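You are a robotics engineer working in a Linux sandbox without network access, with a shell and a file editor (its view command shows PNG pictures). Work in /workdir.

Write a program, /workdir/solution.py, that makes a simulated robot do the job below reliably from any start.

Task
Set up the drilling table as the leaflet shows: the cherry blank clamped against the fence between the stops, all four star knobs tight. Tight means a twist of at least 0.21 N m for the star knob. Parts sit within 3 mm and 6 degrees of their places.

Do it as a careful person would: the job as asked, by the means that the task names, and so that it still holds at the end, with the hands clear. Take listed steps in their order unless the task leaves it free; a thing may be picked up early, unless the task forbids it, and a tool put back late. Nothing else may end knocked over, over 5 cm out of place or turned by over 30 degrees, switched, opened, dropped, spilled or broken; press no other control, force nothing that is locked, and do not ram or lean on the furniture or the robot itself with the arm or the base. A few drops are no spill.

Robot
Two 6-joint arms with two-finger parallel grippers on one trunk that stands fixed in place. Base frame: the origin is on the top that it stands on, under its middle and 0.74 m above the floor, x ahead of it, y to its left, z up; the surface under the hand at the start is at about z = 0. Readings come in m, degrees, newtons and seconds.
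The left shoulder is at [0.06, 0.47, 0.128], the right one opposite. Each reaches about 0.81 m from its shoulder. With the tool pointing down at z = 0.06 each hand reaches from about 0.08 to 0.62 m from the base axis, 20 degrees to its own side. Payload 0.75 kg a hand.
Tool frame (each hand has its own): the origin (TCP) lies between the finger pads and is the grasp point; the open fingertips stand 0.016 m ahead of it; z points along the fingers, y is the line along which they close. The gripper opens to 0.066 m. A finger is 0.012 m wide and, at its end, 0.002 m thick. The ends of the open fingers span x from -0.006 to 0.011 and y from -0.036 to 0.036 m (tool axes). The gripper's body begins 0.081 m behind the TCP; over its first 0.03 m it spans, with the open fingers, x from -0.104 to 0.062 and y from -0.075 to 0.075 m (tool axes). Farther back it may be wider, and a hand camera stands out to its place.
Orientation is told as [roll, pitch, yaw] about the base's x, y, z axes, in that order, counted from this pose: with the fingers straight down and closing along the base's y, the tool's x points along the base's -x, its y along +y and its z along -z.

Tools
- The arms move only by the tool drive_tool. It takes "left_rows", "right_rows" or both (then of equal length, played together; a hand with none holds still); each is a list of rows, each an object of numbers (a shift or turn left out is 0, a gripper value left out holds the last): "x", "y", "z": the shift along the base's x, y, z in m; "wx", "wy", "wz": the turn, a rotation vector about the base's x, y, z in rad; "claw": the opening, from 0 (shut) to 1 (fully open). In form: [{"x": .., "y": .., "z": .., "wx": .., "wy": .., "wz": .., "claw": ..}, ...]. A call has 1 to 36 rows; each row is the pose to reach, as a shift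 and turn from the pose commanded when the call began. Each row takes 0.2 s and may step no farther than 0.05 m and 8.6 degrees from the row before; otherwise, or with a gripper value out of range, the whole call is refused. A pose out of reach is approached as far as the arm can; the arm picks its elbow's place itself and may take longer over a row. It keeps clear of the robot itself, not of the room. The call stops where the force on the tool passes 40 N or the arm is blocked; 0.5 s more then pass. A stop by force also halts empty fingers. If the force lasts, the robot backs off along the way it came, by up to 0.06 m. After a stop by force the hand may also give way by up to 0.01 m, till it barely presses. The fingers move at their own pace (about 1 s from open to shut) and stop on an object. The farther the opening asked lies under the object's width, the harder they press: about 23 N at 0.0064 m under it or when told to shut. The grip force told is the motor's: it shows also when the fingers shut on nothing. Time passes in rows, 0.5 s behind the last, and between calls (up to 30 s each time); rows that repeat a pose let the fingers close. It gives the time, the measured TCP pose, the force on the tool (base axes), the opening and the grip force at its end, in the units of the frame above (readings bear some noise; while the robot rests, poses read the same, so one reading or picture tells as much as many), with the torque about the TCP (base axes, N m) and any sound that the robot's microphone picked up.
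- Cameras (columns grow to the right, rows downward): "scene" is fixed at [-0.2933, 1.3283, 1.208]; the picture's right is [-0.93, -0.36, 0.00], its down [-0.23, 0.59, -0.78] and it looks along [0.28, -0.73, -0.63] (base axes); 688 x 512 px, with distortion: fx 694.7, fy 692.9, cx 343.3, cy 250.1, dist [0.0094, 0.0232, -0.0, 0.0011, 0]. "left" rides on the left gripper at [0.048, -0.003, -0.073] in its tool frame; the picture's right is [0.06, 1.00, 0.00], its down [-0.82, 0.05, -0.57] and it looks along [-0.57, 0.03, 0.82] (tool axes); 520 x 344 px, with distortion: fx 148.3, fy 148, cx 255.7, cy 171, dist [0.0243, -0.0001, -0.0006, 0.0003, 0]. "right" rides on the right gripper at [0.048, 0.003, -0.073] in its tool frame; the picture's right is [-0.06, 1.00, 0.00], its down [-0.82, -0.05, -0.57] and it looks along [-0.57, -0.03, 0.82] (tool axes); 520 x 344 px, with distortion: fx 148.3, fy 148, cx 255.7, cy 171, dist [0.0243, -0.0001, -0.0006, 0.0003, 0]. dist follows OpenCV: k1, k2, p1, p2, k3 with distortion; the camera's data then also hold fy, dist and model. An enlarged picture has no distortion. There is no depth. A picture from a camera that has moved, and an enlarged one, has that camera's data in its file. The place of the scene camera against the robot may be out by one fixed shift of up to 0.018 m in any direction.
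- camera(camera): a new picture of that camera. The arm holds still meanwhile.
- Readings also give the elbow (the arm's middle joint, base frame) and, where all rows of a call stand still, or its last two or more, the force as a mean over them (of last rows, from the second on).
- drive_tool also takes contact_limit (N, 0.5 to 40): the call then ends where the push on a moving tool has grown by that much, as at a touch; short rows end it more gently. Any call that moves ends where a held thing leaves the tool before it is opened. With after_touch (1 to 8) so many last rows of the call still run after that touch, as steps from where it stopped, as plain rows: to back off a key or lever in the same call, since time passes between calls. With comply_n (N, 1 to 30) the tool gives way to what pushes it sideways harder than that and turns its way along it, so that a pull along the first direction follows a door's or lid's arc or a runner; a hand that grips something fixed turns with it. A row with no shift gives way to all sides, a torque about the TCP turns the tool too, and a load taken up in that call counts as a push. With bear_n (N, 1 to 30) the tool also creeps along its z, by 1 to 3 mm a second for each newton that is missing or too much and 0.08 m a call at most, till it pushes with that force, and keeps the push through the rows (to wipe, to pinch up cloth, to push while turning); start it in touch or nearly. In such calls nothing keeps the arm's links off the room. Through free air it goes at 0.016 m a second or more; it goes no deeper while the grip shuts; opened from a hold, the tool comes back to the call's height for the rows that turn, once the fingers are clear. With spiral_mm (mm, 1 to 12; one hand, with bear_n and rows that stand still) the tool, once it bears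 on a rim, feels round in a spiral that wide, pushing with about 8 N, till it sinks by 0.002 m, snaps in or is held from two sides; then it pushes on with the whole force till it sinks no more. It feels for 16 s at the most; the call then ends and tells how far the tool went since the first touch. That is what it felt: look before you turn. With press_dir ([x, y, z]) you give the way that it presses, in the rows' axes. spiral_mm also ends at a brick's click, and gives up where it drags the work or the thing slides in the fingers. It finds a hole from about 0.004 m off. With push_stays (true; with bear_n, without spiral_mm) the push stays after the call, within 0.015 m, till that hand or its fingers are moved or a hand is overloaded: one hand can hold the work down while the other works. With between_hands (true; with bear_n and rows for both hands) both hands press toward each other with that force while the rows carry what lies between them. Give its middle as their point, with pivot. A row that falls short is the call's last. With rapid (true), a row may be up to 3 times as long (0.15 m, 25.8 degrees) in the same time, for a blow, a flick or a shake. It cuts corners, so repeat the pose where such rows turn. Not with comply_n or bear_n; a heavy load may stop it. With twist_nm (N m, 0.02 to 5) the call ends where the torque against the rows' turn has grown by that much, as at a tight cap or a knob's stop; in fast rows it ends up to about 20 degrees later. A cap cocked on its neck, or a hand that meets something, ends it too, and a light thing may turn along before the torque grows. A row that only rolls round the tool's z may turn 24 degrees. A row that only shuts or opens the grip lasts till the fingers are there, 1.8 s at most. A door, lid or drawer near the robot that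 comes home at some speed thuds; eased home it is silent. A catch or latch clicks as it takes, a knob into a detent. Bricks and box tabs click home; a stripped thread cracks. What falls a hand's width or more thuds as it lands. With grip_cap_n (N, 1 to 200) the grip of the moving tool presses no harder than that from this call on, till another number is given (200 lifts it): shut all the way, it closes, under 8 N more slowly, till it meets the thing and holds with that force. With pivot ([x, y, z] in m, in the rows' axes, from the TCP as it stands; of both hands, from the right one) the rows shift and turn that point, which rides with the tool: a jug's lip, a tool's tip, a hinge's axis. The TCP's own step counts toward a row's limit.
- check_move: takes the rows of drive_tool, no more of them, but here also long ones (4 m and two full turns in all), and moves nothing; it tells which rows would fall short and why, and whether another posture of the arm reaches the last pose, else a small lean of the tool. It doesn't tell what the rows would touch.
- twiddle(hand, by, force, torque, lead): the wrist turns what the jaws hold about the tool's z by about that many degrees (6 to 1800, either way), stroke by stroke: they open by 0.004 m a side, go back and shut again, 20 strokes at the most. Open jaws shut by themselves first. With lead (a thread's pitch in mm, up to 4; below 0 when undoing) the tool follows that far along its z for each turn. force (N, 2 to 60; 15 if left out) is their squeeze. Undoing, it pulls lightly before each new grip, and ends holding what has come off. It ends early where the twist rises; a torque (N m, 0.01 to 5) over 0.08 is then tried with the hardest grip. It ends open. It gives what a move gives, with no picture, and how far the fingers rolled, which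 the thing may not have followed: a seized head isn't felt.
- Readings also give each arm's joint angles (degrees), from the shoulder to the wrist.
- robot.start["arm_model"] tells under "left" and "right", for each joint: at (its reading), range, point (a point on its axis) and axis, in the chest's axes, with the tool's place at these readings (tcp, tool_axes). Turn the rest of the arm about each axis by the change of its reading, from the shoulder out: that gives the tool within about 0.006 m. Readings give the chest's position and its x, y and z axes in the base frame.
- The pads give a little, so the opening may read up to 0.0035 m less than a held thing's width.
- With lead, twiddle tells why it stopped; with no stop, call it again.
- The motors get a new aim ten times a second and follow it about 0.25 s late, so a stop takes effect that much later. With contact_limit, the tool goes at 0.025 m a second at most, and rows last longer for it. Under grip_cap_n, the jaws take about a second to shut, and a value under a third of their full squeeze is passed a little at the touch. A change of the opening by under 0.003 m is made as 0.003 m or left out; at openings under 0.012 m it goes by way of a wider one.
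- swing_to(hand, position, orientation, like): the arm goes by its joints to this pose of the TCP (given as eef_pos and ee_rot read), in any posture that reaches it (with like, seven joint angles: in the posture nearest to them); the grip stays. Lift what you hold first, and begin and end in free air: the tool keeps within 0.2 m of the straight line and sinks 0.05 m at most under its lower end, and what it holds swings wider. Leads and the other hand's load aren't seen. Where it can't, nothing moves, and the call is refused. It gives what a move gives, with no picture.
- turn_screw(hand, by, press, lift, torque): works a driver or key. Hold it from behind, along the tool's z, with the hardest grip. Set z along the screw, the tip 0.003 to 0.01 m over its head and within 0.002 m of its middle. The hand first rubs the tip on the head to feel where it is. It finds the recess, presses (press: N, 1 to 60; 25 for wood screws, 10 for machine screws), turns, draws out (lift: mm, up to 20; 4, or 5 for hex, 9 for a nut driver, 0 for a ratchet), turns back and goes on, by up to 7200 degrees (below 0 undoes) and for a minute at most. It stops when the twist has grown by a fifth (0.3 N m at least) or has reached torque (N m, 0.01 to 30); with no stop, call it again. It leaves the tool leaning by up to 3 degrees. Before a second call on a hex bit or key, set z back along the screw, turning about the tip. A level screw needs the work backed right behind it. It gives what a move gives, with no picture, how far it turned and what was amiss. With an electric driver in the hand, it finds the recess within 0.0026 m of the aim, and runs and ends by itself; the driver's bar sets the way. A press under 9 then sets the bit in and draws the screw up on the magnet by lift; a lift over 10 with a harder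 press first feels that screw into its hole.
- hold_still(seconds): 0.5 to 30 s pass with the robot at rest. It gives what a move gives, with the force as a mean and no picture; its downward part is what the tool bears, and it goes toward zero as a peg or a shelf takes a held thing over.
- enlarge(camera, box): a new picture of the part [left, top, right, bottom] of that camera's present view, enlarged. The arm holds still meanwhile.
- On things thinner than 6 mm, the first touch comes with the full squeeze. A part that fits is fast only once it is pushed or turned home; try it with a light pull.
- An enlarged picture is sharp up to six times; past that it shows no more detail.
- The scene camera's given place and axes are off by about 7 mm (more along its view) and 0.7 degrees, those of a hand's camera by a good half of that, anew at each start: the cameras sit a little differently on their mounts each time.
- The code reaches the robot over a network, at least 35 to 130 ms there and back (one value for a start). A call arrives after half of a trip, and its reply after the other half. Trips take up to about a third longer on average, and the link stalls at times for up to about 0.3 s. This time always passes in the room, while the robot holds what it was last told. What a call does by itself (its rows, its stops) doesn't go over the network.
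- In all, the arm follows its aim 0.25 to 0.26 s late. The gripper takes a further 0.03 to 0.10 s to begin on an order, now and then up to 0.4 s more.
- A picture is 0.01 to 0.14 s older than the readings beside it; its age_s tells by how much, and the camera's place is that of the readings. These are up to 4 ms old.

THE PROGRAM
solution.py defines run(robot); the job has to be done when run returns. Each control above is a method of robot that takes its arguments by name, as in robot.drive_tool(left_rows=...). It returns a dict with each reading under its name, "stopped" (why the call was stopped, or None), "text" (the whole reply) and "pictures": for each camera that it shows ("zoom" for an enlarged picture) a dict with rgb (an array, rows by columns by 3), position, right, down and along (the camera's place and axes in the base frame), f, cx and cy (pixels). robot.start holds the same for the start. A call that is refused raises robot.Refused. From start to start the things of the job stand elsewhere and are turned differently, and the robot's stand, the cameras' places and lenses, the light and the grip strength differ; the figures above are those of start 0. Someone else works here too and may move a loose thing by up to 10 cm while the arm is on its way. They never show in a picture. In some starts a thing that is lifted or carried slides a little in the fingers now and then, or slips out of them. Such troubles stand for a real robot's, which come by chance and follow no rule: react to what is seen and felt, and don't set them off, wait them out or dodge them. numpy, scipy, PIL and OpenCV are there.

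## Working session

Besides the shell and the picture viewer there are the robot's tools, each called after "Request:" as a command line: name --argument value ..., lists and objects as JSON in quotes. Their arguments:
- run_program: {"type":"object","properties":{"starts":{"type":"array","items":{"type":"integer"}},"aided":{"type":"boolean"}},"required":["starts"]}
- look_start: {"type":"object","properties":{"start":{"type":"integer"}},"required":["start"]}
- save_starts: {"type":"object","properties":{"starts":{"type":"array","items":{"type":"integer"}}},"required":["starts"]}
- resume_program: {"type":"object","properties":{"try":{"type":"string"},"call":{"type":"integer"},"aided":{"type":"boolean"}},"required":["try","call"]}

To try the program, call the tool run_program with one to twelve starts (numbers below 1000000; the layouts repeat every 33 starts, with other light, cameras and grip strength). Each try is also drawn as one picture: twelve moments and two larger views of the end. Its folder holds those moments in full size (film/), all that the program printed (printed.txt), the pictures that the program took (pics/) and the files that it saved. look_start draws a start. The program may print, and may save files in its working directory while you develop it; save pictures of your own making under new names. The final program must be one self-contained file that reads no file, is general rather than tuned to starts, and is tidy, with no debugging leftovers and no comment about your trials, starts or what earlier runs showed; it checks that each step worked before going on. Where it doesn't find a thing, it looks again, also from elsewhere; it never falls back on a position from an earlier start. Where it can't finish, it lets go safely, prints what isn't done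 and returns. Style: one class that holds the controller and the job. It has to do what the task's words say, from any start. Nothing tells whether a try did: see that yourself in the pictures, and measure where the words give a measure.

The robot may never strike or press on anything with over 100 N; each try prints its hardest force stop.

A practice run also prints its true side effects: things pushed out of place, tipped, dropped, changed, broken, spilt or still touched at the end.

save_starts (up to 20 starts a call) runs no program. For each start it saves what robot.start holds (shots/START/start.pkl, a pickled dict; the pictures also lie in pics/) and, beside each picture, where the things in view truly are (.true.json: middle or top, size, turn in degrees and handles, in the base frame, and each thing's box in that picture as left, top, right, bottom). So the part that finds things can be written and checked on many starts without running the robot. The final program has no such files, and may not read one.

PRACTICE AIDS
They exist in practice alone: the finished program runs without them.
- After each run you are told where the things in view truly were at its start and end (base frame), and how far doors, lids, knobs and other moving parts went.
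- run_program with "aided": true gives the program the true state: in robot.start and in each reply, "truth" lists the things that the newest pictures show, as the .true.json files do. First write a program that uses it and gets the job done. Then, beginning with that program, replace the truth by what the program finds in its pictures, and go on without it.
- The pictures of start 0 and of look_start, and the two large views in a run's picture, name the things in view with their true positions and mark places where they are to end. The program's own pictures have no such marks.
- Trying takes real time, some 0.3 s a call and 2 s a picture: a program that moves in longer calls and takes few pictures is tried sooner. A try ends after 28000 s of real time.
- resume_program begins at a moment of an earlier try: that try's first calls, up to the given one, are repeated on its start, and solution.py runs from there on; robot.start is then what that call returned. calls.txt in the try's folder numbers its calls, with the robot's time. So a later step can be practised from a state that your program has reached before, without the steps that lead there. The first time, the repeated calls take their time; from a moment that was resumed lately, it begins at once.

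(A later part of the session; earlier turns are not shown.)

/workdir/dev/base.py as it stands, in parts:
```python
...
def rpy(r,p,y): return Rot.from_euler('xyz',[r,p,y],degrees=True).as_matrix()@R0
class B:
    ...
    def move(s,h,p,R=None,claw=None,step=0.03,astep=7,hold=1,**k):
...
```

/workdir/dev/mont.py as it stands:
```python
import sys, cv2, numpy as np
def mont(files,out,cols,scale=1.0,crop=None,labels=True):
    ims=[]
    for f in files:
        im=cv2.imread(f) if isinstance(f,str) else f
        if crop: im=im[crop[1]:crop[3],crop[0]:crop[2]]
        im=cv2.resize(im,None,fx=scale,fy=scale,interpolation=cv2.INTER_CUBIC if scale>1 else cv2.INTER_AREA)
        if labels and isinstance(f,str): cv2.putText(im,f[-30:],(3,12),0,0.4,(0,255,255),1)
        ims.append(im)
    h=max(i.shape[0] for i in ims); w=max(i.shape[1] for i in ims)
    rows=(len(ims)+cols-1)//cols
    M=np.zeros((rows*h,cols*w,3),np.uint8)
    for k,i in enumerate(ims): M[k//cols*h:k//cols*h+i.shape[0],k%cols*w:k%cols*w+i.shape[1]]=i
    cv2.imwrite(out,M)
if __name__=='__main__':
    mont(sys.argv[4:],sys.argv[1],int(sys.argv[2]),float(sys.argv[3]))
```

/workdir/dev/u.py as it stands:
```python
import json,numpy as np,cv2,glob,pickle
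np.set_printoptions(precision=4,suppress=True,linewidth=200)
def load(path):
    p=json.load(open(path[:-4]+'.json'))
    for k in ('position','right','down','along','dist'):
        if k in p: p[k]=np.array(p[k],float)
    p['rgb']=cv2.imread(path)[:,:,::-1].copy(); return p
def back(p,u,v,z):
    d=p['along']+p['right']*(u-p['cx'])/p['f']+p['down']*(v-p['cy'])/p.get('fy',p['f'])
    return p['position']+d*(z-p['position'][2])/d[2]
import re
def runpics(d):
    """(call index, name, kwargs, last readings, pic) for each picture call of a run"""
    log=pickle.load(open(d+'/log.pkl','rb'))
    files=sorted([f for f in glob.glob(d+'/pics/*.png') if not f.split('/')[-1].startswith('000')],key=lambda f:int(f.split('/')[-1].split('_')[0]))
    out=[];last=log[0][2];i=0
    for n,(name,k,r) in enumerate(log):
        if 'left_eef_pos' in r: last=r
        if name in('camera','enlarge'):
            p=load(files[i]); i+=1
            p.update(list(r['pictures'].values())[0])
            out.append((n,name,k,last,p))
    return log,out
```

```bash
mkdir -p /workdir/src; cd /workdir; cat > src/00_head.py <<'E'
"""Sets up the drilling table: insert, fence, knobs, stops, blank, risers, hold-down arms, knobs.

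Every part is found, and every fit is aimed, by matching the edges of a small model of it to
the pictures of the hand cameras. Poses are 4 x 4 matrices, lengths are in metres.
"""
from types import SimpleNamespace as Record

import cv2
import numpy as np
from scipy.ndimage import gaussian_filter1d
from scipy.spatial import ConvexHull
from scipy.spatial.transform import Rotation

X, Y, Z = np.eye(3)
DEG = np.pi / 180
MM = 1e-3


# ---------------------------------------------------------------- poses

def shift(x=0.0, y=0.0, z=0.0):
    pose = np.eye(4)
    pose[:3, 3] = x, y, z
    return pose


def turn(axis, angle, about=(0.0, 0.0, 0.0)):
    pose = np.eye(4)
    pose[:3, :3] = cv2.Rodrigues(np.asarray(axis, float) * angle)[0]
    pose[:3, 3] = about - pose[:3, :3] @ about
    return pose


def inverse(pose):
    back = np.eye(4)
    back[:3, :3] = pose[:3, :3].T
    back[:3, 3] = -pose[:3, :3].T @ pose[:3, 3]
    return back


def carry(pose, points):
    return np.asarray(points) @ pose[:3, :3].T + pose[:3, 3]


def from_vector(vector):
    """The pose of a shift and a rotation vector."""
    return shift(*vector[:3]) @ turn(vector[3:], 1.0)


def to_vector(pose):
    return np.r_[pose[:3, 3], Rotation.from_matrix(pose[:3, :3]).as_rotvec()]


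def gap(start, goal):
    """Shift and rotation vector, in base axes, that lead from one pose to another."""
    return np.r_[goal[:3, 3] - start[:3, 3], Rotation.from_matrix(goal[:3, :3] @ start[:3, :3].T).as_rotvec()]


def moved(pose, step):
    """The pose after a shift and a turn about its own origin, both in base axes."""
    result = turn(step[3:], 1.0) @ pose
    result[:3, 3] = pose[:3, 3] + step[:3]
    return result


def heading(pose):
    return np.arctan2(pose[1, 0] - pose[0, 1], pose[0, 0] + pose[1, 1])


def lean(pose):
    return np.arccos(np.clip(pose[2, 2], -1, 1))


def flat(x, y, yaw, z=0.0):
    return shift(x, y, z) @ turn(Z, yaw)


def unit(vectors):
    return vectors / np.maximum(np.linalg.norm(vectors, axis=-1, keepdims=True), 1e-12)


def norm(vector):
    return float(np.linalg.norm(vector))

E
cat > src/20_vision.py <<'E'

# ---------------------------------------------------------------- matching models to pictures

CHANNELS = np.array([[1 / 3, 1 / 3, 1 / 3], [0.7, 0.0, -0.7], [0.4, -0.8, 0.4]], np.float32)


def make_view(picture, pose, balance=1.0):
    """A picture without distortion, as brightness and two colour channels, with its camera's pose."""
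    rgb, f = np.ascontiguousarray(picture["rgb"]), picture["f"]
    centre = np.array([picture["cx"], picture["cy"]], float)
    if "dist" in picture:
        lens = np.array([[f, 0, centre[0]], [0, picture["fy"], centre[1]], [0, 0, 1]])
        ideal = np.array([[f, 0, centre[0]], [0, f, centre[1]], [0, 0, 1]])
        maps = cv2.initUndistortRectifyMap(lens, np.asarray(picture["dist"], float), None, ideal,
                                           rgb.shape[1::-1], cv2.CV_32FC1)
        rgb = cv2.remap(rgb, *maps, cv2.INTER_CUBIC, borderMode=cv2.BORDER_REPLICATE)
    rgb = (rgb * balance).astype(np.float32)
    return Record(rgb=rgb, image=rgb @ CHANNELS.T, f=f, centre=centre, size=np.array(rgb.shape[1::-1]),
                  pose=pose, slopes={})


def project(view, points):
    """Pixels and depths of points."""
    local = carry(inverse(view.pose), points)
    depth = np.maximum(local[..., 2], 1e-4)
    return view.f * local[..., :2] / depth[..., None] + view.centre, local[..., 2]


def rays(view, pixels):
    local = np.concatenate([(pixels - view.centre) / view.f, np.ones_like(pixels[..., :1])], -1)
    return unit(local @ view.pose[:3, :3].T)


def inside(view, pixels, margin=0.0):
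    return np.all((pixels >= margin) & (pixels <= view.size - 1 - margin), -1)


def sample(image, pixels):
    """Interpolated values at a rows x columns x 2 array of pixels."""
    return cv2.remap(image, pixels.astype(np.float32), None, cv2.INTER_LINEAR, borderMode=cv2.BORDER_REPLICATE)


def cast(bodies, origin, directions):
    """What rays meet first: distance, expected colour, doubt in its brightness, and which body."""
    count = len(directions)
    distance, owner = np.full(count, np.inf), np.full(count, -1)
    colour, doubt = np.tile(np.array(BENCH[:3], float), (count, 1)), np.full(count, BENCH[3])
    normal = np.tile(Z, (count, 1))
    for number, (model, pose) in enumerate(bodies):
        start, ways = carry(inverse(pose), origin), directions @ pose[:3, :3]
        for piece in model.solids:
            offset = piece.middle - start
            near = np.flatnonzero(offset @ offset - (ways @ offset) ** 2 < piece.radius ** 2)
            if not len(near):
                continue
            rate = ways[near] @ piece.planes[:, :3].T
            reach = -(piece.planes[:, :3] @ start + piece.planes[:, 3]) / np.where(rate == 0, 1e-12, rate)
            entries = np.where(rate < 0, reach, -np.inf)
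            entry = entries.max(1)
            hit = (entry < np.where(rate >= 0, reach, np.inf).min(1)) & (entry > 0) & (entry < distance[near])
            near = near[hit]
            distance[near], owner[near] = entry[hit], number
            colour[near], doubt[near] = piece.colour[:3], piece.colour[3]
            normal[near] = piece.planes[entries[hit].argmax(1), :3] @ pose[:3, :3].T
    upward = np.clip(normal[:, 2], 0, 1)
    return Record(distance=distance, owner=owner, normal=normal, doubt=doubt + 0.3 * (1 - upward),
                  colour=colour * (0.45 + 0.55 * upward)[:, None])


def tint(colour):
    """Colour without brightness."""
    channels = (np.asarray(colour, float) + 6) @ CHANNELS.T
    return channels[..., 1:] / channels[..., :1]


def visible_edges(view, bodies, others=(), spacing=4.0):
    """The edge points of bodies that the view shows, with the contrast to expect across each."""
    eye = view.pose[:3, 3]
    points, tangents, steps = [], [], []
    for model, pose in bodies:
        own, along = model.points, model.tangents
        local = carry(inverse(pose), eye)
        for x, y, radius, low, high in model.rods:
            side = unit(np.cross(Z, local - (x, y, 0))) * radius
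            line = np.array([[x, y, z] for z in np.arange(low + EDGE_STEP / 2, high, EDGE_STEP)])
            own = np.vstack([own, line + side, line - side])
            along = np.vstack([along, np.tile(Z, (2 * len(line), 1))])
        points.append(carry(pose, own))
        tangents.append(along @ pose[:3, :3].T)
        steps.append(np.arange(len(own)))
    points, tangents, steps = np.vstack(points), np.vstack(tangents), np.concatenate(steps)
    pixels, depth = project(view, points)
    run = project(view, points + EDGE_STEP * tangents)[0] - pixels
    length = np.maximum(np.linalg.norm(run, axis=1), 1e-6)
    keep = (depth > 0.02) & inside(view, pixels, 4) & (steps * 0.618034 % 1 < length / spacing)
    points, pixels, run = points[keep], pixels[keep], unit(run[keep])
    normals = np.c_[-run[:, 1], run[:, 0]]
    everything = list(bodies) + list(others)
    reach = np.linalg.norm(points - eye, axis=1)
    seen = cast(everything, eye, unit(points - eye)).distance > reach - 0.8 * MM
    points, pixels, normals = points[seen], pixels[seen], normals[seen]
    ahead, behind = (cast(everything, eye, rays(view, pixels + side * normals)) for side in (1.5, -1.5))
    change = (ahead.colour - behind.colour) @ CHANNELS.T
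    hue = tint(ahead.colour) - tint(behind.colour)
    ratio = np.abs(np.log(ahead.colour.mean(1) / behind.colour.mean(1)))
    sure = ratio > np.hypot(ahead.doubt, behind.doubt)
    coloured = np.linalg.norm(hue, axis=1) > 0.22
    contrast = np.where(coloured[:, None], np.c_[np.zeros(len(hue)), unit(hue)], X)
    contrast = unit(np.where(sure[:, None], unit(change) + 0.7 * coloured[:, None] * contrast, contrast))
    real = (ratio > 0.02) | coloured | (np.sum(ahead.normal * behind.normal, 1) < 0.95)
    real &= np.maximum(ahead.doubt, behind.doubt) < MASK[3]
    return Record(points=points[real], pixels=pixels[real], normals=normals[real], contrast=contrast[real],
                  signed=(sure | coloured)[real])


def pixel_rates(view, points, normals, frame):
    """How fast edge points cross their edges in the picture as the frame shifts and turns."""
    local = carry(inverse(view.pose), points)
    across = np.c_[normals, -np.sum(normals * local[:, :2], 1) / local[:, 2]] * (view.f / local[:, 2:])
    across = across @ view.pose[:3, :3].T @ frame[:3, :3]
    return np.c_[across, np.cross(carry(inverse(frame), points), across)]


def edge_peaks(view, edges, reach):
    """Places and strengths (0 to 1) of the contrast steps on a line across each edge point."""
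    offsets = np.arange(-reach - 2, reach + 3.0)
    lines = edges.pixels[:, None] + offsets[:, None] * edges.normals[:, None]
    along = (edges.normals[:, ::-1] * (1, -1))[:, None]
    profile = sum(sample(view.image, lines + side * along) for side in (-2, -1, 0, 1, 2)) / 5
    slope = np.einsum("nkc,nc->nk", gaussian_filter1d(profile, 0.9, axis=1, order=1), edges.contrast)
    slope = np.where(edges.signed[:, None], slope, np.abs(slope))
    before, here, after = slope[:, :-2], slope[:, 1:-1], slope[:, 2:]
    peak = (here > before) & (here >= after) & (here > 1.0)
    places = offsets[1:-1] + np.where(peak, 0.5 * (before - after) / np.minimum(before - 2 * here + after, -1e-6), 0)
    return places, np.where(peak, here ** 2 / (here ** 2 + 3.0 ** 2), 0.0)


def refine(view, bodies, frame, spread, others=(), reaches=(8, 4, 3)):
    """Moves rigidly joined bodies onto their edges in the view.

    spread holds the doubt in their place, along and about the axes of frame. The result holds the
    move, the share of their edges that was found, and the doubt that remains.
    """
    total = np.zeros(6)
    prior = np.diag(1 / np.square(spread))
    result = Record(move=np.eye(4), share=0.0, count=0, doubt=np.linalg.inv(prior))
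    for reach in reaches:
        edges = visible_edges(view, [(model, result.move @ pose) for model, pose in bodies], others)
        if len(edges.points) < 12:
            result.share = 0.0
            break
        rates = pixel_rates(view, edges.points, edges.normals, result.move @ frame)
        places, strengths = edge_peaks(view, edges, reach)
        rows, step = np.arange(len(places)), np.zeros(6)
        noise = 0.5 ** 2 * max(len(rows) / 25, 1)
        for width in np.geomspace(reach / 1.5, 0.8, 8):
            votes = strengths * np.exp(-0.5 * ((places - (rates @ step)[:, None]) / width) ** 2)
            best = votes.argmax(1)
            weights = votes[rows, best] / noise
            information = rates.T @ (weights[:, None] * rates) + prior
            step = np.linalg.solve(information, rates.T @ (weights * places[rows, best]) - prior @ total)
        total = to_vector(from_vector(total) @ from_vector(step))
        result = Record(move=frame @ from_vector(total) @ inverse(frame), share=float(votes[rows, best].mean()),
                        count=len(rows), doubt=np.linalg.inv(information), edges=edges, rates=rates,
                        votes=votes[rows, best], misses=places[rows, best] - rates @ step)
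    return result


def edge_scores(view, edges, pixels, blur):
    """How well the edges, drawn at each of many sets of pixels, lie on contrast in the view."""
    if blur not in view.slopes:
        smooth = cv2.GaussianBlur(view.image, (0, 0), blur)
        view.slopes[blur] = [cv2.Sobel(smooth, cv2.CV_32F, *way, scale=blur / 8) for way in ((1, 0), (0, 1))]
    across, down = (np.einsum("hnc,nc->hn", sample(slope, pixels), edges.contrast) for slope in view.slopes[blur])
    slope = across * edges.normals[:, 0] + down * edges.normals[:, 1]
    stray = np.abs(across * edges.normals[:, 1] - down * edges.normals[:, 0])
    slope = np.maximum(np.where(edges.signed, slope, np.abs(slope)) - stray, 0)
    return np.mean(inside(view, pixels) * slope ** 2 / (slope ** 2 + 4.0 ** 2), 1)


def search(view, bodies, frame, steps, others=(), blur=2.0, keep=3):
    """The best few of many trial moves (shifts and turns of frame), as (score, move) pairs."""
    edges = visible_edges(view, bodies, others)
    if len(edges.points) < 12:
        return []
    chosen = slice(None, None, len(edges.points) // 160 + 1)
    edges = Record(**{name: value[chosen] for name, value in vars(edges).items()})
    local = carry(inverse(frame), edges.points)
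    points = local @ Rotation.from_rotvec(steps[:, 3:]).as_matrix().transpose(0, 2, 1) + steps[:, None, :3]
    pixels = project(view, carry(frame, points))[0]
    scores = edge_scores(view, edges, pixels, blur)
    found = []
    while len(found) < keep and scores.max() > 0:
        best = scores.argmax()
        found.append((float(scores[best]), frame @ from_vector(steps[best]) @ inverse(frame)))
        scores[np.linalg.norm(pixels - pixels[best], axis=2).mean(1) < 2.5 * blur] = 0
    return found


def grid(*ranges):
    """All combinations of six (half range, step) pairs; a half range of 0 leaves that axis out."""
    axes = [np.arange(-round(half / step), round(half / step) + 1) * step if half else [0.0] for half, step in ranges]
    return np.stack(np.meshgrid(*axes, indexing="ij"), -1).reshape(-1, len(ranges))

E
cat > dev/geo.py <<'E'
# parametric models, for calibration only
EDGE_STEP=1.0*MM
BENCH=(112,112,112,0.45)
MASK=(20,20,20,9.0)
BLACK=(28,28,28,0.4); HOLE=(14,10,8,0.3)
BEIGE=(200,192,165,0.1); BLUE=(35,90,175,0.7); STEEL=(140,140,140,0.8); MAPLE=(235,195,140,0.1); CHERRY=(195,125,75,0.15)
RED=(190,55,42,0.15); WALNUT=(128,80,58,0.15); MDF=(145,108,68,0.15); KNOB=(70,70,72,0.6); BRASS=(95,75,30,0.7)

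def solid(corners, colour):
    corners=np.asarray(corners,float)
    planes=np.unique(ConvexHull(corners).equations.round(9),axis=0)
    middle=(corners.min(0)+corners.max(0))/2
    return Record(planes=planes,middle=middle,radius=np.linalg.norm(corners-middle,axis=1).max(),colour=colour,corners=corners)
def box(x,y,z,colour): return solid([(a,b,c) for a in x for b in y for c in z],colour)
def circle(x,y,z,r,n=24):
    a=np.arange(n)*2*np.pi/n
    return np.c_[x+r*np.cos(a),y+r*np.sin(a),np.full(n,z)]
def rod(x,y,r,z,colour): return solid(np.vstack([circle(x,y,h,r,12) for h in z]),colour)
def loop(c):
    c=np.asarray(c,float); return list(zip(c,np.roll(c,-1,0)))
def extruded(profile,axis,ends):
    a,b=(np.insert(np.asarray(profile,float),axis,e,1) for e in ends)
    return loop(a)+loop(b)+list(zip(a,b))
def mirrored(half): return list(half)+[(-a,b) for a,b in half[::-1]]
COUNTS=None
def make_model(solids,lines,rods=(),counts=None):
    P=[];T=[];C=[]
    for i,(a,b) in enumerate(lines):
        a=np.asarray(a,float);b=np.asarray(b,float)
        n=counts[i] if counts else max(1,round(norm(b-a)/EDGE_STEP)); C.append(n)
        P.append(a+((np.arange(n)+.5)/n)[:,None]*(b-a)); T.append(np.tile(unit(b-a),(n,1)))
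    return Record(solids=solids,points=np.vstack(P),tangents=np.vstack(T),rods=list(rods),counts=C)
def rect(x,y,z): return [(x[0],y[0],z),(x[1],y[0],z),(x[1],y[1],z),(x[0],y[1],z)]
def pm(a): return (-a,a)

G=dict(
 table=dict(T=24,ty=72,tw=9.5,sw=4.5,sd=5,xr=66,xf=-57,r=4,rt=2.8,px=19.5,ph=29,rw=14,rl=47,pd=18,hx=110,hy=170,top=88),
 fence=dict(h=45,hy=72,hr=4.7,py=135,pr=4,nw=15,nh=8,hx=20,L=165),
 stop=dict(gap=21,hb=46,hr=5,hx=38,hy=15,h=58),
 riser=dict(tw=4,th=4,gz=25,gw=12,hr=4.7,hx=20,hy=19,h=30,hole=0),
 arm=dict(x0=-17,xs=50,x1=77,hy=11,h=16,hs=15,hn=5,hr=4.7),
 knob=dict(ro=19,ri=14.5,r1=17.8,r2=15.8,z0=9,h=21,rc=12,hr=4.5),
 insert=dict(hx=28,h=18), blank=dict(hx=27.5,hy=119.5,h=19),
 finger=dict(ax=1.6,az=21,ay=1.2,bx=-7.2,bz=20.1,cx=-27.4,cy=4.8,dx=14.2,dy=4.45,ex=14.2,ey=20.5,w=33))
def build(name,g=None,counts=None):
    g=Record(**{k:v*MM for k,v in (g or G[name]).items()}); rods=[]
    if name=='table':
        T=g.T; hx=pm(g.hx); px=(g.px-g.ph,g.px+g.ph); rx=(g.px-g.rw,g.px+g.rw); inner=g.ty-g.tw
        S=[box(hx,pm(g.hy),(0,T-g.pd),BEIGE),box((-g.hx,px[0]),pm(inner),(0,T),BEIGE),box((px[1],g.hx),pm(inner),(0,T),BEIGE)]
        L=loop(rect(hx,pm(g.hy),T))
        q=[(g.ph,-g.ph),(g.ph,g.ph),(g.rw,g.ph),(g.rw,g.rl),(-g.rw,g.rl),(-g.rw,g.ph),(-g.ph,g.ph),(-g.ph,-g.ph),(-g.rw,-g.ph),(-g.rw,-g.rl),(g.rw,-g.rl),(g.rw,-g.ph)]
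        L+=loop([(g.px+a,b,T) for a,b in q])
        if 'floor' in G: L+=loop([(g.px+a,b,T-g.pd) for a,b in q])+loop(rect(hx,pm(g.hy),0))
        for s in (-1,1):
            y=s*g.ty
            S+=[box(hx,(s*(g.ty+g.tw),s*g.hy),(0,T),BEIGE),box(px,(s*g.rl,s*inner),(0,T),BEIGE),box((px[0],rx[0]),(s*g.ph,s*g.rl),(0,T),BEIGE),box((rx[1],px[1]),(s*g.ph,s*g.rl),(0,T),BEIGE),
                box(hx,(y-g.tw,y+g.tw),(T-g.sd-0.2*MM,T-g.sd),BLUE),box(hx,(y-g.tw,y+g.tw),(0,T-g.sd-.2*MM),BEIGE)]
            for e in (-1,1):
                S.append(box(hx,(y+e*g.sw,y+e*g.tw),(T-g.sd,T),BLUE))
                L.append(((-g.hx,y+e*g.tw,T),(g.hx,y+e*g.tw,T)))
                if 'floor' in G: L+=[((-g.hx,y+e*g.sw,T),(g.hx,y+e*g.sw,T)),((-g.hx,y+e*g.sw,T-g.sd),(g.hx,y+e*g.sw,T-g.sd))]
            for x in (g.xr,g.xf):
                S.append(solid(np.vstack([circle(x,y,T-g.sd,g.r,12),circle(x,y,g.top-2*MM,g.r,12),circle(x,y,g.top,g.rt,12)]),STEEL))
                rods.append((x,y,g.r,T,0.086)); L+=loop(circle(x,y,g.top,g.rt,16))
    elif name=='fence':
        hx=pm(g.hx); S=[box(hx,pm(g.L),(g.nh,g.h),MAPLE)]
        L=extruded(mirrored([(g.nw,g.nh),(g.nw,0),(g.L,0),(g.L,g.h)]),0,hx)
        for s in (-1,1):
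            S+=[box(hx,(s*g.nw,s*g.L),(0,g.nh),MAPLE),rod(0,s*g.hy,g.hr,(g.h-MM,g.h+.02*MM),HOLE),rod(0,s*g.py,g.pr,(g.h,.057),STEEL)]
            L+=loop(circle(0,s*g.hy,g.h,g.hr)); rods.append((0,s*g.py,g.pr,0.046,0.055))
    elif name=='stop':
        hy=pm(g.hy); S=[box(pm(g.hx),hy,(g.hb,g.h),RED),rod(0,0,g.hr,(g.h-MM,g.h+.02*MM),HOLE)]+[box((s*g.gap,s*g.hx),hy,(0,g.hb),RED) for s in (-1,1)]
        L=extruded(mirrored([(g.gap,g.hb),(g.gap,0),(g.hx,0),(g.hx,g.h)]),1,hy)+loop(circle(0,0,g.h,g.hr))
    elif name=='riser':
        hx=pm(g.hx); S=[box(hx,pm(g.hy),(g.th,g.gz),WALNUT),box(hx,pm(g.tw),(0,g.th),WALNUT),rod(g.hole,0,g.hr,(g.gz-MM,g.gz+.02*MM),HOLE)]+[box(hx,(s*g.gw,s*g.hy),(g.gz,g.h),WALNUT) for s in (-1,1)]
        L=extruded(mirrored([(g.tw,0),(g.tw,g.th),(g.hy,g.th),(g.hy,g.h),(g.gw,g.h),(g.gw,g.gz)]),0,hx)+loop(circle(g.hole,0,g.gz,g.hr))
    elif name=='arm':
        prof=[(g.x0,0),(g.x1,0),(g.x1,g.hn),(g.xs,g.hs),(g.xs,g.h),(g.x0,g.h)]
        S=[box((g.x0,g.xs),pm(g.hy),(0,g.h),BLUE),solid([(a,y,b) for a,b in [(g.xs,0)]+prof[1:4] for y in pm(g.hy)],BLUE),rod(0,0,g.hr,(g.h-MM,g.h+.02*MM),HOLE)]
        L=extruded(prof,1,pm(g.hy))+loop(circle(0,0,g.h,g.hr))
    elif name=='knob':
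        a=np.arange(36)*10*DEG; r=np.tile([g.ro,g.r1,g.r2,g.ri,g.r2,g.r1],6); star=np.c_[r*np.cos(a),r*np.sin(a)]
        S=[solid([(*p,z) for p in [(0,0)]+list(np.roll(star,3-6*k,0)[:7]) for z in (g.z0,g.h)],KNOB) for k in range(6)]+[rod(0,0,g.rc,(0,g.z0),BRASS),rod(0,0,g.hr,(g.h-MM,g.h+.02*MM),HOLE)]
        L=loop(np.c_[star,np.full(36,g.h)])+loop(np.c_[star,np.full(36,g.z0)])+loop(circle(0,0,g.h,g.hr))
        if 'floor' in G: L+=loop(circle(0,0,0,g.rc))
    elif name in('insert','blank'):
        hy=g.hx if name=='insert' else g.hy
        S=[box(pm(g.hx),pm(hy),(0,g.h),MDF if name=='insert' else CHERRY)]; L=extruded([p[:2] for p in rect(pm(g.hx),pm(hy),0)],2,(0,g.h))
    elif name=='finger':
        S=[];L=[]
        for s in (-1,1):
            A,A2,B,B2,C,C2,D,E_=[np.array([x,s*(g.w+y),z]) for x,y,z in ((g.ax,0,g.az),(g.ax,g.ay,g.az),(g.bx,0,g.bz),(g.bx,g.ay,g.bz),(g.cx,g.cy,-.052),(g.cx,g.ey,-.052),(g.dx,g.dy,-.036),(g.ex,g.ey,-.036))]
            S.append(solid([A,A2,B,B2,C,C2,D,E_],BLACK)); L+=[(A,B),(B,B+.7*(C-B)),(A2,A2+.7*(E_-A2)),(A,A2)]
    return make_model(S,L,rods,counts)
E
cat > dev/lib.py <<'E'
import sys; sys.path.insert(0,'/workdir/dev')
from u import *
from base import rpy
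for f in ('src/00_head.py','dev/geo.py','src/20_vision.py'): exec(open('/workdir/'+f).read())
def campose(p):
    T=np.eye(4); u,_,v=np.linalg.svd(np.c_[p['right'],p['down'],p['along']]); T[:3,:3]=u@v; T[:3,3]=p['position']; return T
def toolpose(r,h):
    T=np.eye(4); T[:3,:3]=rpy(*r[h+'_ee_rot']); T[:3,3]=r[h+'_eef_pos']; return T
def draw(view,edges=None,votes=None,scale=2,im=None,gamma=0.7):
    if im is None: im=cv2.resize((255*np.clip(view.rgb[:,:,::-1]/255,0,1)**gamma).astype(np.uint8),None,fx=scale,fy=scale,interpolation=cv2.INTER_CUBIC)
    if edges is not None:
        for i,p in enumerate(edges.pixels):
            c=(0,255,0) if votes is None or votes[i]>0.3 else (0,0,255)
            cv2.circle(im,tuple(int(round(x*16)) for x in (p+.5)*scale-.5),16,c,-1,cv2.LINE_AA,4)
    return im
def finger_mask(w,m=0.003):
    S=[]
    for s in (-1,1):
        for pts in ([(2+3,-2,23),(2+3,4,23),(-9,-2,23),(-9,4,23),(-31,2,-52),(-31,24,-52),(18,2,-36),(18,24,-36)],[(x,y,z) for x,z in ((17,-34),(25,-42),(25,-58),(-31,-52),(0,-80),(-31,-80)) for y in (2,30)]):
            S.append(solid([(x*MM,s*(w/2+y*MM),z*MM) for x,y,z in pts],MASK))
    return Record(solids=S)
E
cat > dev/c1.py <<'E'
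from lib import *
from mont import mont
import time
TP={0:(.395,.06),7:(.345,-.04),9:(.395,-.04)}
M=build('table')
out=[];ims=[]
for s in (0,7,9):
    log,P=runpics(f'/workdir/runs/008_start{s}')
    for n,name,k,r,p in P:
        if name!='camera': continue
        h=k['camera']; v=make_view(p,campose(p)); F=toolpose(r,h); body=[(M,shift(*TP[s],0))]; oth=[(finger_mask(r[h+'_grip_width']),F)]
        t=time.time()
        Fr=shift(*F[:3,3])
        c=search(v,body,Fr,grid((.015,.005),(.015,.005),(.01,.01),(4*DEG,2*DEG),(4*DEG,2*DEG),(2*DEG,2*DEG)),oth,blur=2.0,keep=4)
        best=None
        for sc,mv in c:
            f=refine(v,[(M,mv@body[0][1])],mv@Fr,[.01]*3+[3*DEG]*3,oth,(6,4,3))
            f.move=f.move@mv
            if best is None or f.share>best.share: best=f
        true=inverse(best.move)@F
        e=gap(F,true)
        if s==0: print(s,n,h[0],'share %.2f'%best.share,best.count,(e[:3]*1000).round(1),(e[3:]/DEG).round(1),'%.2fs'%(time.time()-t))
        out.append(dict(s=s,n=n,h=h,r=r,p=p,T=best.move@body[0][1],share=best.share))
        if s==0 and len(ims)<6: ims.append(draw(v,best.edges,best.votes,1.5))
pickle.dump(out,open('/workdir/dev/c1.pkl','wb'))
mont(ims,'/workdir/v/m1.png',2)
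E
cd dev; python3 c1.py | head -44
```

```text
0 4 l share 0.71 228 [-2.1  6.8 -7.9] [ 5.6 -2.7 -4.8] 0.71s
0 6 l share 0.64 318 [ 0.5  9.7 -1.4] [ 4.4 -3.5 -2.9] 0.46s
0 8 l share 0.73 322 [ 0.2  9.5 -1.6] [ 5.3 -3.5 -3.9] 0.34s
0 10 l share 0.67 251 [-1.8 11.4 -6.4] [ 4.7 -3.1 -3.4] 0.70s
0 12 l share 0.58 342 [ 0.2  6.  -0.7] [ 5.5 -2.2 -3.2] 0.67s
0 14 l share 0.70 274 [-7.1  5.3 -9.6] [ 6.1 -3.3 -4.6] 0.34s
0 16 l share 0.78 224 [  6.4  11.7 -10. ] [ 5.1 -3.6 -3.9] 0.35s
0 18 l share 0.71 272 [-2.   2.5 -6.4] [ 5.5 -4.2 -3.3] 0.47s
0 20 l share 0.75 269 [ 6.4 12.8 -6.3] [ 4.  -4.4 -3.8] 0.46s
0 22 l share 0.73 211 [  3.2  12.9 -13.1] [ 4.3 -4.4 -4. ] 0.38s
0 24 l share 0.62 338 [-2.8  7.3 -2.7] [ 5.2 -3.1 -2.3] 0.35s
0 26 l share 0.85 82 [ 3.6  9.4 -7.3] [ 5.1 -3.5 -4.4] 0.37s
0 28 l share 0.56 332 [ 4.9 12.3 -1.9] [ 4.3 -1.9 -2.8] 0.36s
0 30 l share 0.58 323 [ 4.  11.  -2.4] [ 4.2 -3.8 -2.4] 0.36s
0 32 l share 0.64 307 [-2.2 10.7 -5.7] [ 5.1 -3.6 -3.2] 0.48s
0 34 l share 0.65 303 [ -0.1   9.5 -12.4] [ 4.4 -4.3 -4.8] 0.58s
0 36 l share 0.56 349 [-2.5  6.2 -7.4] [ 5.1 -3.8 -4.2] 0.39s
0 38 l share 0.72 295 [ 3.7 12.9 -8.3] [ 4.1 -4.5 -4.5] 0.54s
0 40 l share 0.58 323 [ 3.7 11.1 -2.3] [ 4.4 -3.7 -3.4] 0.35s
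0 42 l share 0.70 321 [ -2.5  10.6 -12.4] [ 4.8 -4.1 -4.1] 0.36s
0 44 l share 0.57 362 [-3.4  8.2 -5.7] [ 5.9 -2.5 -3.3] 0.53s
0 46 l share 0.83 199 [ 2.6 10.7 -4.6] [ 4.3 -3.8 -4.6] 0.31s
0 49 l share 0.67 294 [-0.1 10.8 -4.5] [ 4.3 -3.  -4.5] 0.37s
0 51 l share 0.66 297 [ 0.2  9.3 -3.2] [ 4.9 -2.8 -4.4] 0.49s
0 53 l share 0.65 298 [-0.2  9.9 -3.8] [ 4.7 -3.  -4.4] 0.53s
0 55 l share 0.67 290 [-0.2 10.5 -4.4] [ 4.3 -3.1 -4.5] 0.40s
0 57 l share 0.65 300 [-0.4 11.4 -4.7] [ 4.2 -3.2 -4.5] 0.39s
0 59 l share 0.70 279 [-0.3 10.9 -4.4] [ 4.3 -3.1 -4.6] 0.35s
0 61 l share 0.68 285 [-0.4 11.  -4.7] [ 4.2 -3.2 -4.5] 0.44s
0 63 l share 0.67 293 [-0.1 10.4 -4.2] [ 4.3 -3.1 -4.5] 0.37s
0 66 l share 0.65 257 [-0.8 11.  -4.7] [ 4.1 -3.4 -4.5] 0.47s
0 69 l share 0.60 242 [ 0.2  8.1 -2. ] [ 5.3 -2.6 -4.4] 0.40s
0 72 l share 0.62 260 [-0.8  4.7 -0.1] [ 6.2 -3.  -4.4] 0.40s
0 75 l share 0.67 291 [-0.3 11.1 -4.7] [ 4.2 -3.2 -4.5] 0.41s
0 79 r share 0.74 305 [-9.7  3.8 -2.8] [ 1.8 -3.   1. ] 0.50s
0 81 r share 0.68 312 [-3.9  2.3 -1.3] [ 1.7 -2.   0.6] 0.56s
0 83 r share 0.56 388 [-10.    1.3  -2.2] [ 1.9 -3.5  0.8] 0.42s
0 85 r share 0.77 201 [-6.   1.6 -2.7] [ 2.1 -2.5  1.1] 0.32s
0 87 r share 0.76 189 [-3.5  2.6 -1. ] [ 1.7 -2.4  1.2] 0.30s
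0 89 r share 0.70 277 [-8.8  1.4 -3.9] [ 2.3 -2.7  1. ] 0.40s
0 91 r share 0.75 219 [-9.8  4.3 -2.3] [ 2.1 -2.1  0.9] 0.38s
0 93 r share 0.61 329 [-9.4 14.9 -2.1] [ 1.1 -2.7  0.7] 0.42s
0 95 r share 0.63 303 [-8.9 10.  -3.7] [ 1.9 -3.2  0.8] 0.45s
0 97 r share 0.77 232 [-11.6  16.5  -1.9] [ 0.6 -2.8  0.1] 0.36s
```

View /workdir/v/m1.png

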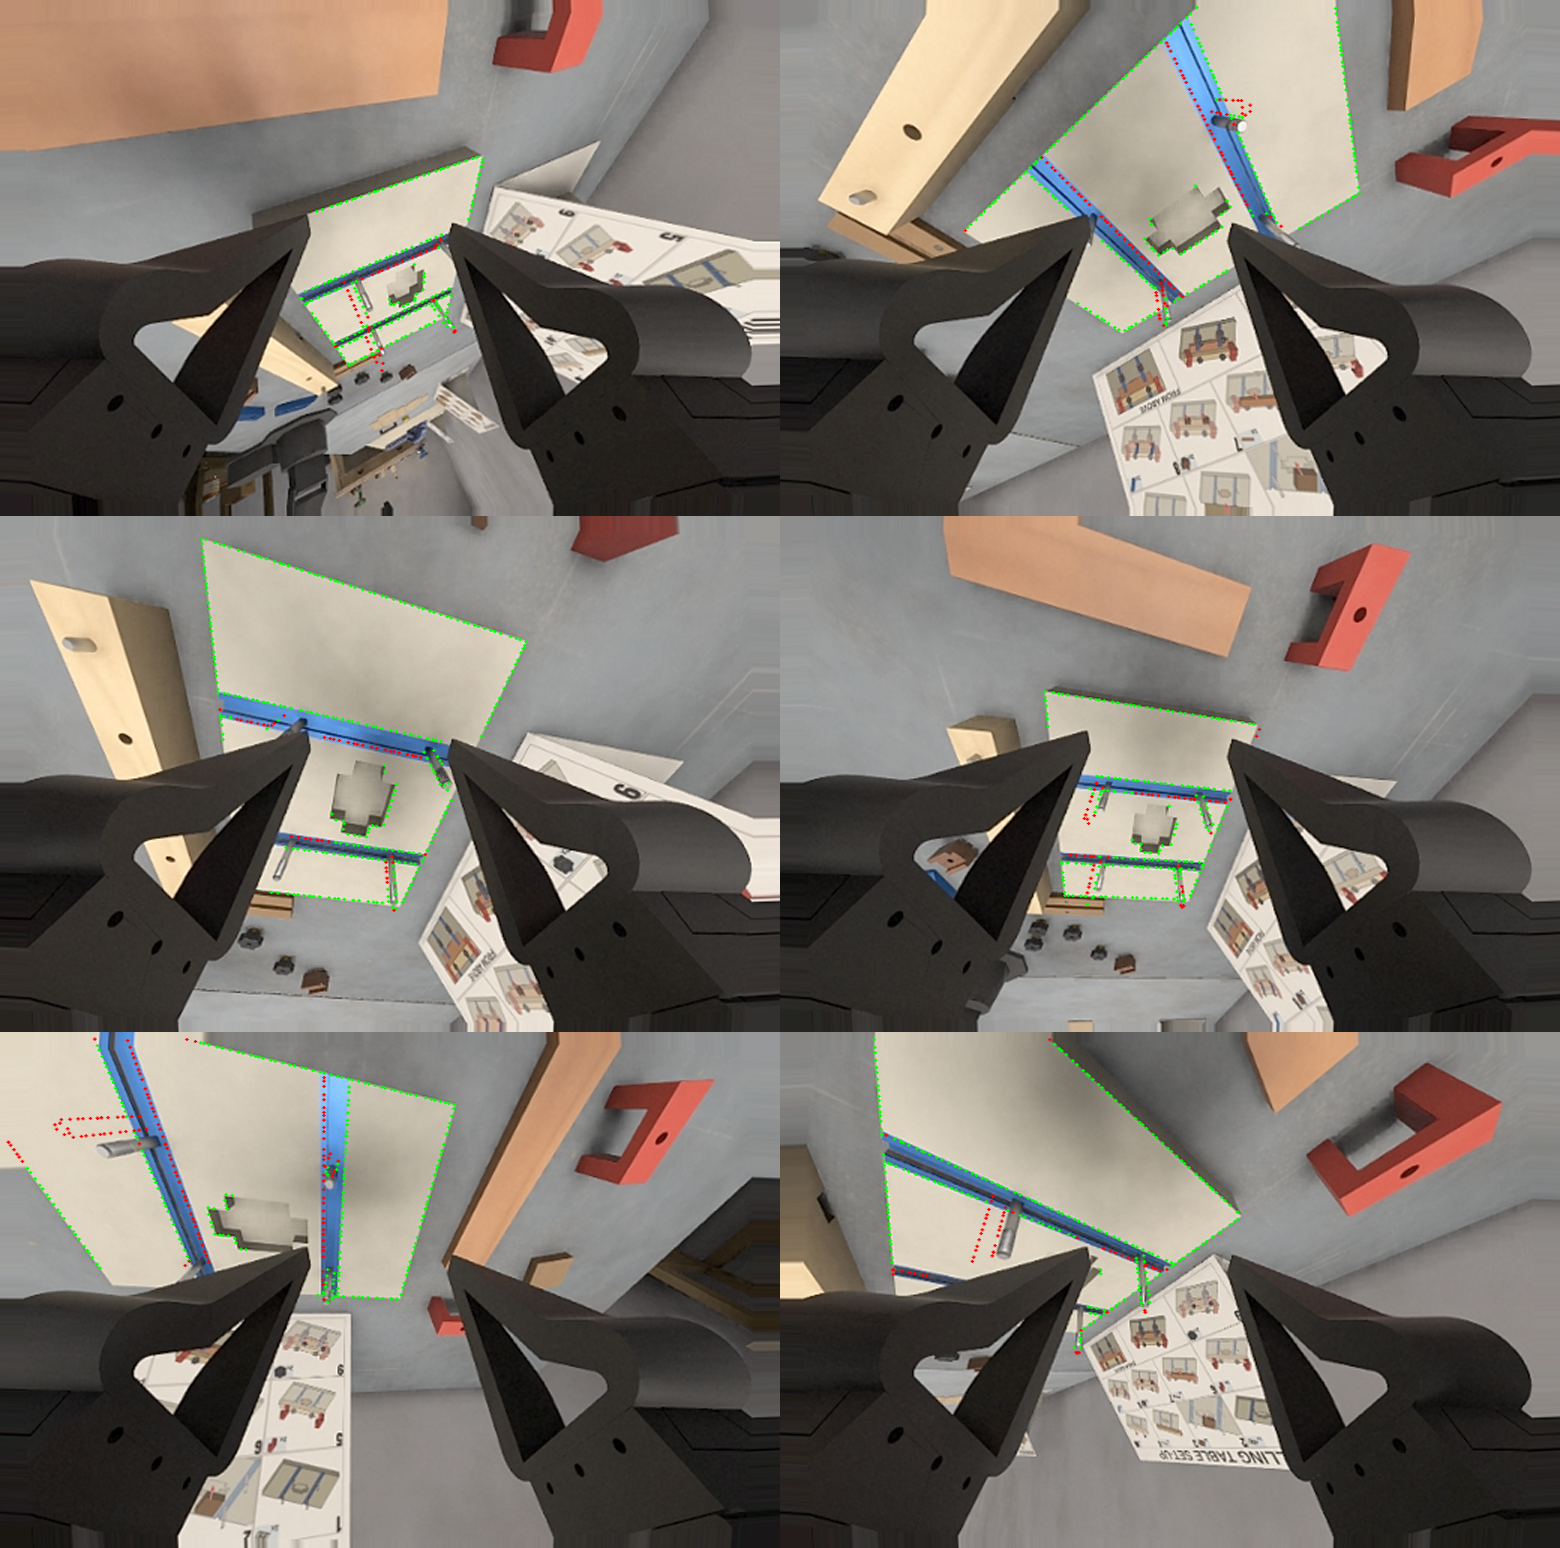

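```bash
cd /workdir/dev; sed -i 's/ty=72,tw=9.5/ty=70,tw=10/; s/xr=66,xf=-57/xr=68,xf=-45/; s/hy=72,hr=4.7/hy=70,hr=4.7/' geo.py
sed -i 's/S=\[box(hx,pm(g.hy),(0,T-g.pd),BEIGE),/S=[box(hx,pm(g.hy),(0,T-g.pd),(160,153,130,0.1)),/' geo.py
cat >> lib.py <<'E'
from scipy.spatial import cKDTree
def allpts(model,eye):
    own=model.points
    for x,y,radius,low,high in model.rods:
        side=unit(np.cross(Z,eye-(x,y,0)))*radius
        line=np.array([[x,y,z] for z in np.arange(low+EDGE_STEP/2,high,EDGE_STEP)])
        if low<0.03: line=np.array([[x,y,z] for z in np.arange(0.0245,high,EDGE_STEP)])
        own=np.vstack([own,line+side,line-side])
    return own
def bundle(name,obs,keys,iters=4,reach=(5,3),spread=[.01]*3+[3*DEG]*3,verbose=True):
    """obs: list of Record(view,T,others); refines G[name][keys] and the T's"""
    for it in range(iters):
        M=build(name); Ms=[]
        for k in keys:
            g=dict(G[name]); g[k]+=0.05; Ms.append(build(name,g,M.counts))
        H=np.eye(len(keys))/3**2; b=np.zeros(len(keys)); sh=[]
        for o in obs:
            f=refine(o.view,[(M,o.T)],o.T,spread,o.others,reach); o.T=f.move@o.T; o.fit=f; sh.append(f.share)
            if f.share<0.35: continue
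            e=visible_edges(o.view,[(M,o.T)],o.others,2.0); pl,st=edge_peaks(o.view,e,5)
            wd=2.0 if it<iters//2 else 1.0
            vt=st*np.exp(-.5*(pl/wd)**2); i=vt.argmax(1); rows=np.arange(len(i)); w=vt[rows,i]/0.5**2/8; r=pl[rows,i]
            eye=carry(inverse(o.T),o.view.pose[:3,3]); P0=allpts(M,eye); idx=cKDTree(P0).query(carry(inverse(o.T),e.points))[1]
            A=pixel_rates(o.view,e.points,e.normals,o.T)
            Bm=np.stack([np.sum(A[:,:3]*(allpts(m,eye)[idx]-P0[idx]),1)/0.05 for m in Ms],1)
            AA=A.T@(w[:,None]*A)+np.diag(1/np.square(spread)); AB=A.T@(w[:,None]*Bm)
            H+=Bm.T@(w[:,None]*Bm)-AB.T@np.linalg.solve(AA,AB); b+=Bm.T@(w*r)-AB.T@np.linalg.solve(AA,A.T@(w*r))
        d=np.linalg.solve(H,b); sd=np.sqrt(np.diag(np.linalg.inv(H)))
        for k,x in zip(keys,d): G[name][k]+=x*(1.3 if it<iters-1 else 1)
    if verbose: print(name,len(obs),'share %.2f'%np.mean(sh),' '.join(f'{k}={G[name][k]:.2f}±{s:.2f}' for k,s in zip(keys,sd)))
E
cat > c2.py <<'E'
from lib import *
from mont import mont
G['floor']=1
D=pickle.load(open('c1.pkl','rb'))
obs=[Record(view=make_view(d['p'],campose(d['p'])),T=d['T'],others=[(finger_mask(d['r'][d['h']+'_grip_width']),toolpose(d['r'],d['h']))],d=d) for d in D if d['share']>0.45]
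obs=[o for i,o in enumerate(obs) if i%34<24 and i%2==0]
bundle('table',obs,['ty','tw','sw','sd','xr','xf','r','px','ph','rw','rl','pd','T','top','hx'],6)
mont([draw(o.view,o.fit.edges,o.fit.votes,1.5) for o in obs[3::12]][:6],'/workdir/v/m1.png',2)
E
time python3 c2.py
```

```text
table 72 share 0.80 ty=70.15±0.02 tw=10.51±0.02 sw=5.25±0.03 sd=6.85±0.08 xr=70.30±0.10 xf=-44.87±0.07 r=3.89±0.02 px=19.85±0.05 ph=28.62±0.04 rw=14.12±0.06 rl=46.04±0.06 pd=17.75±0.12 T=28.63±0.16 top=90.94±0.23 hx=109.76±0.05
real	0m19.950s
user	0m19.013s
sys	0m1.396s
```

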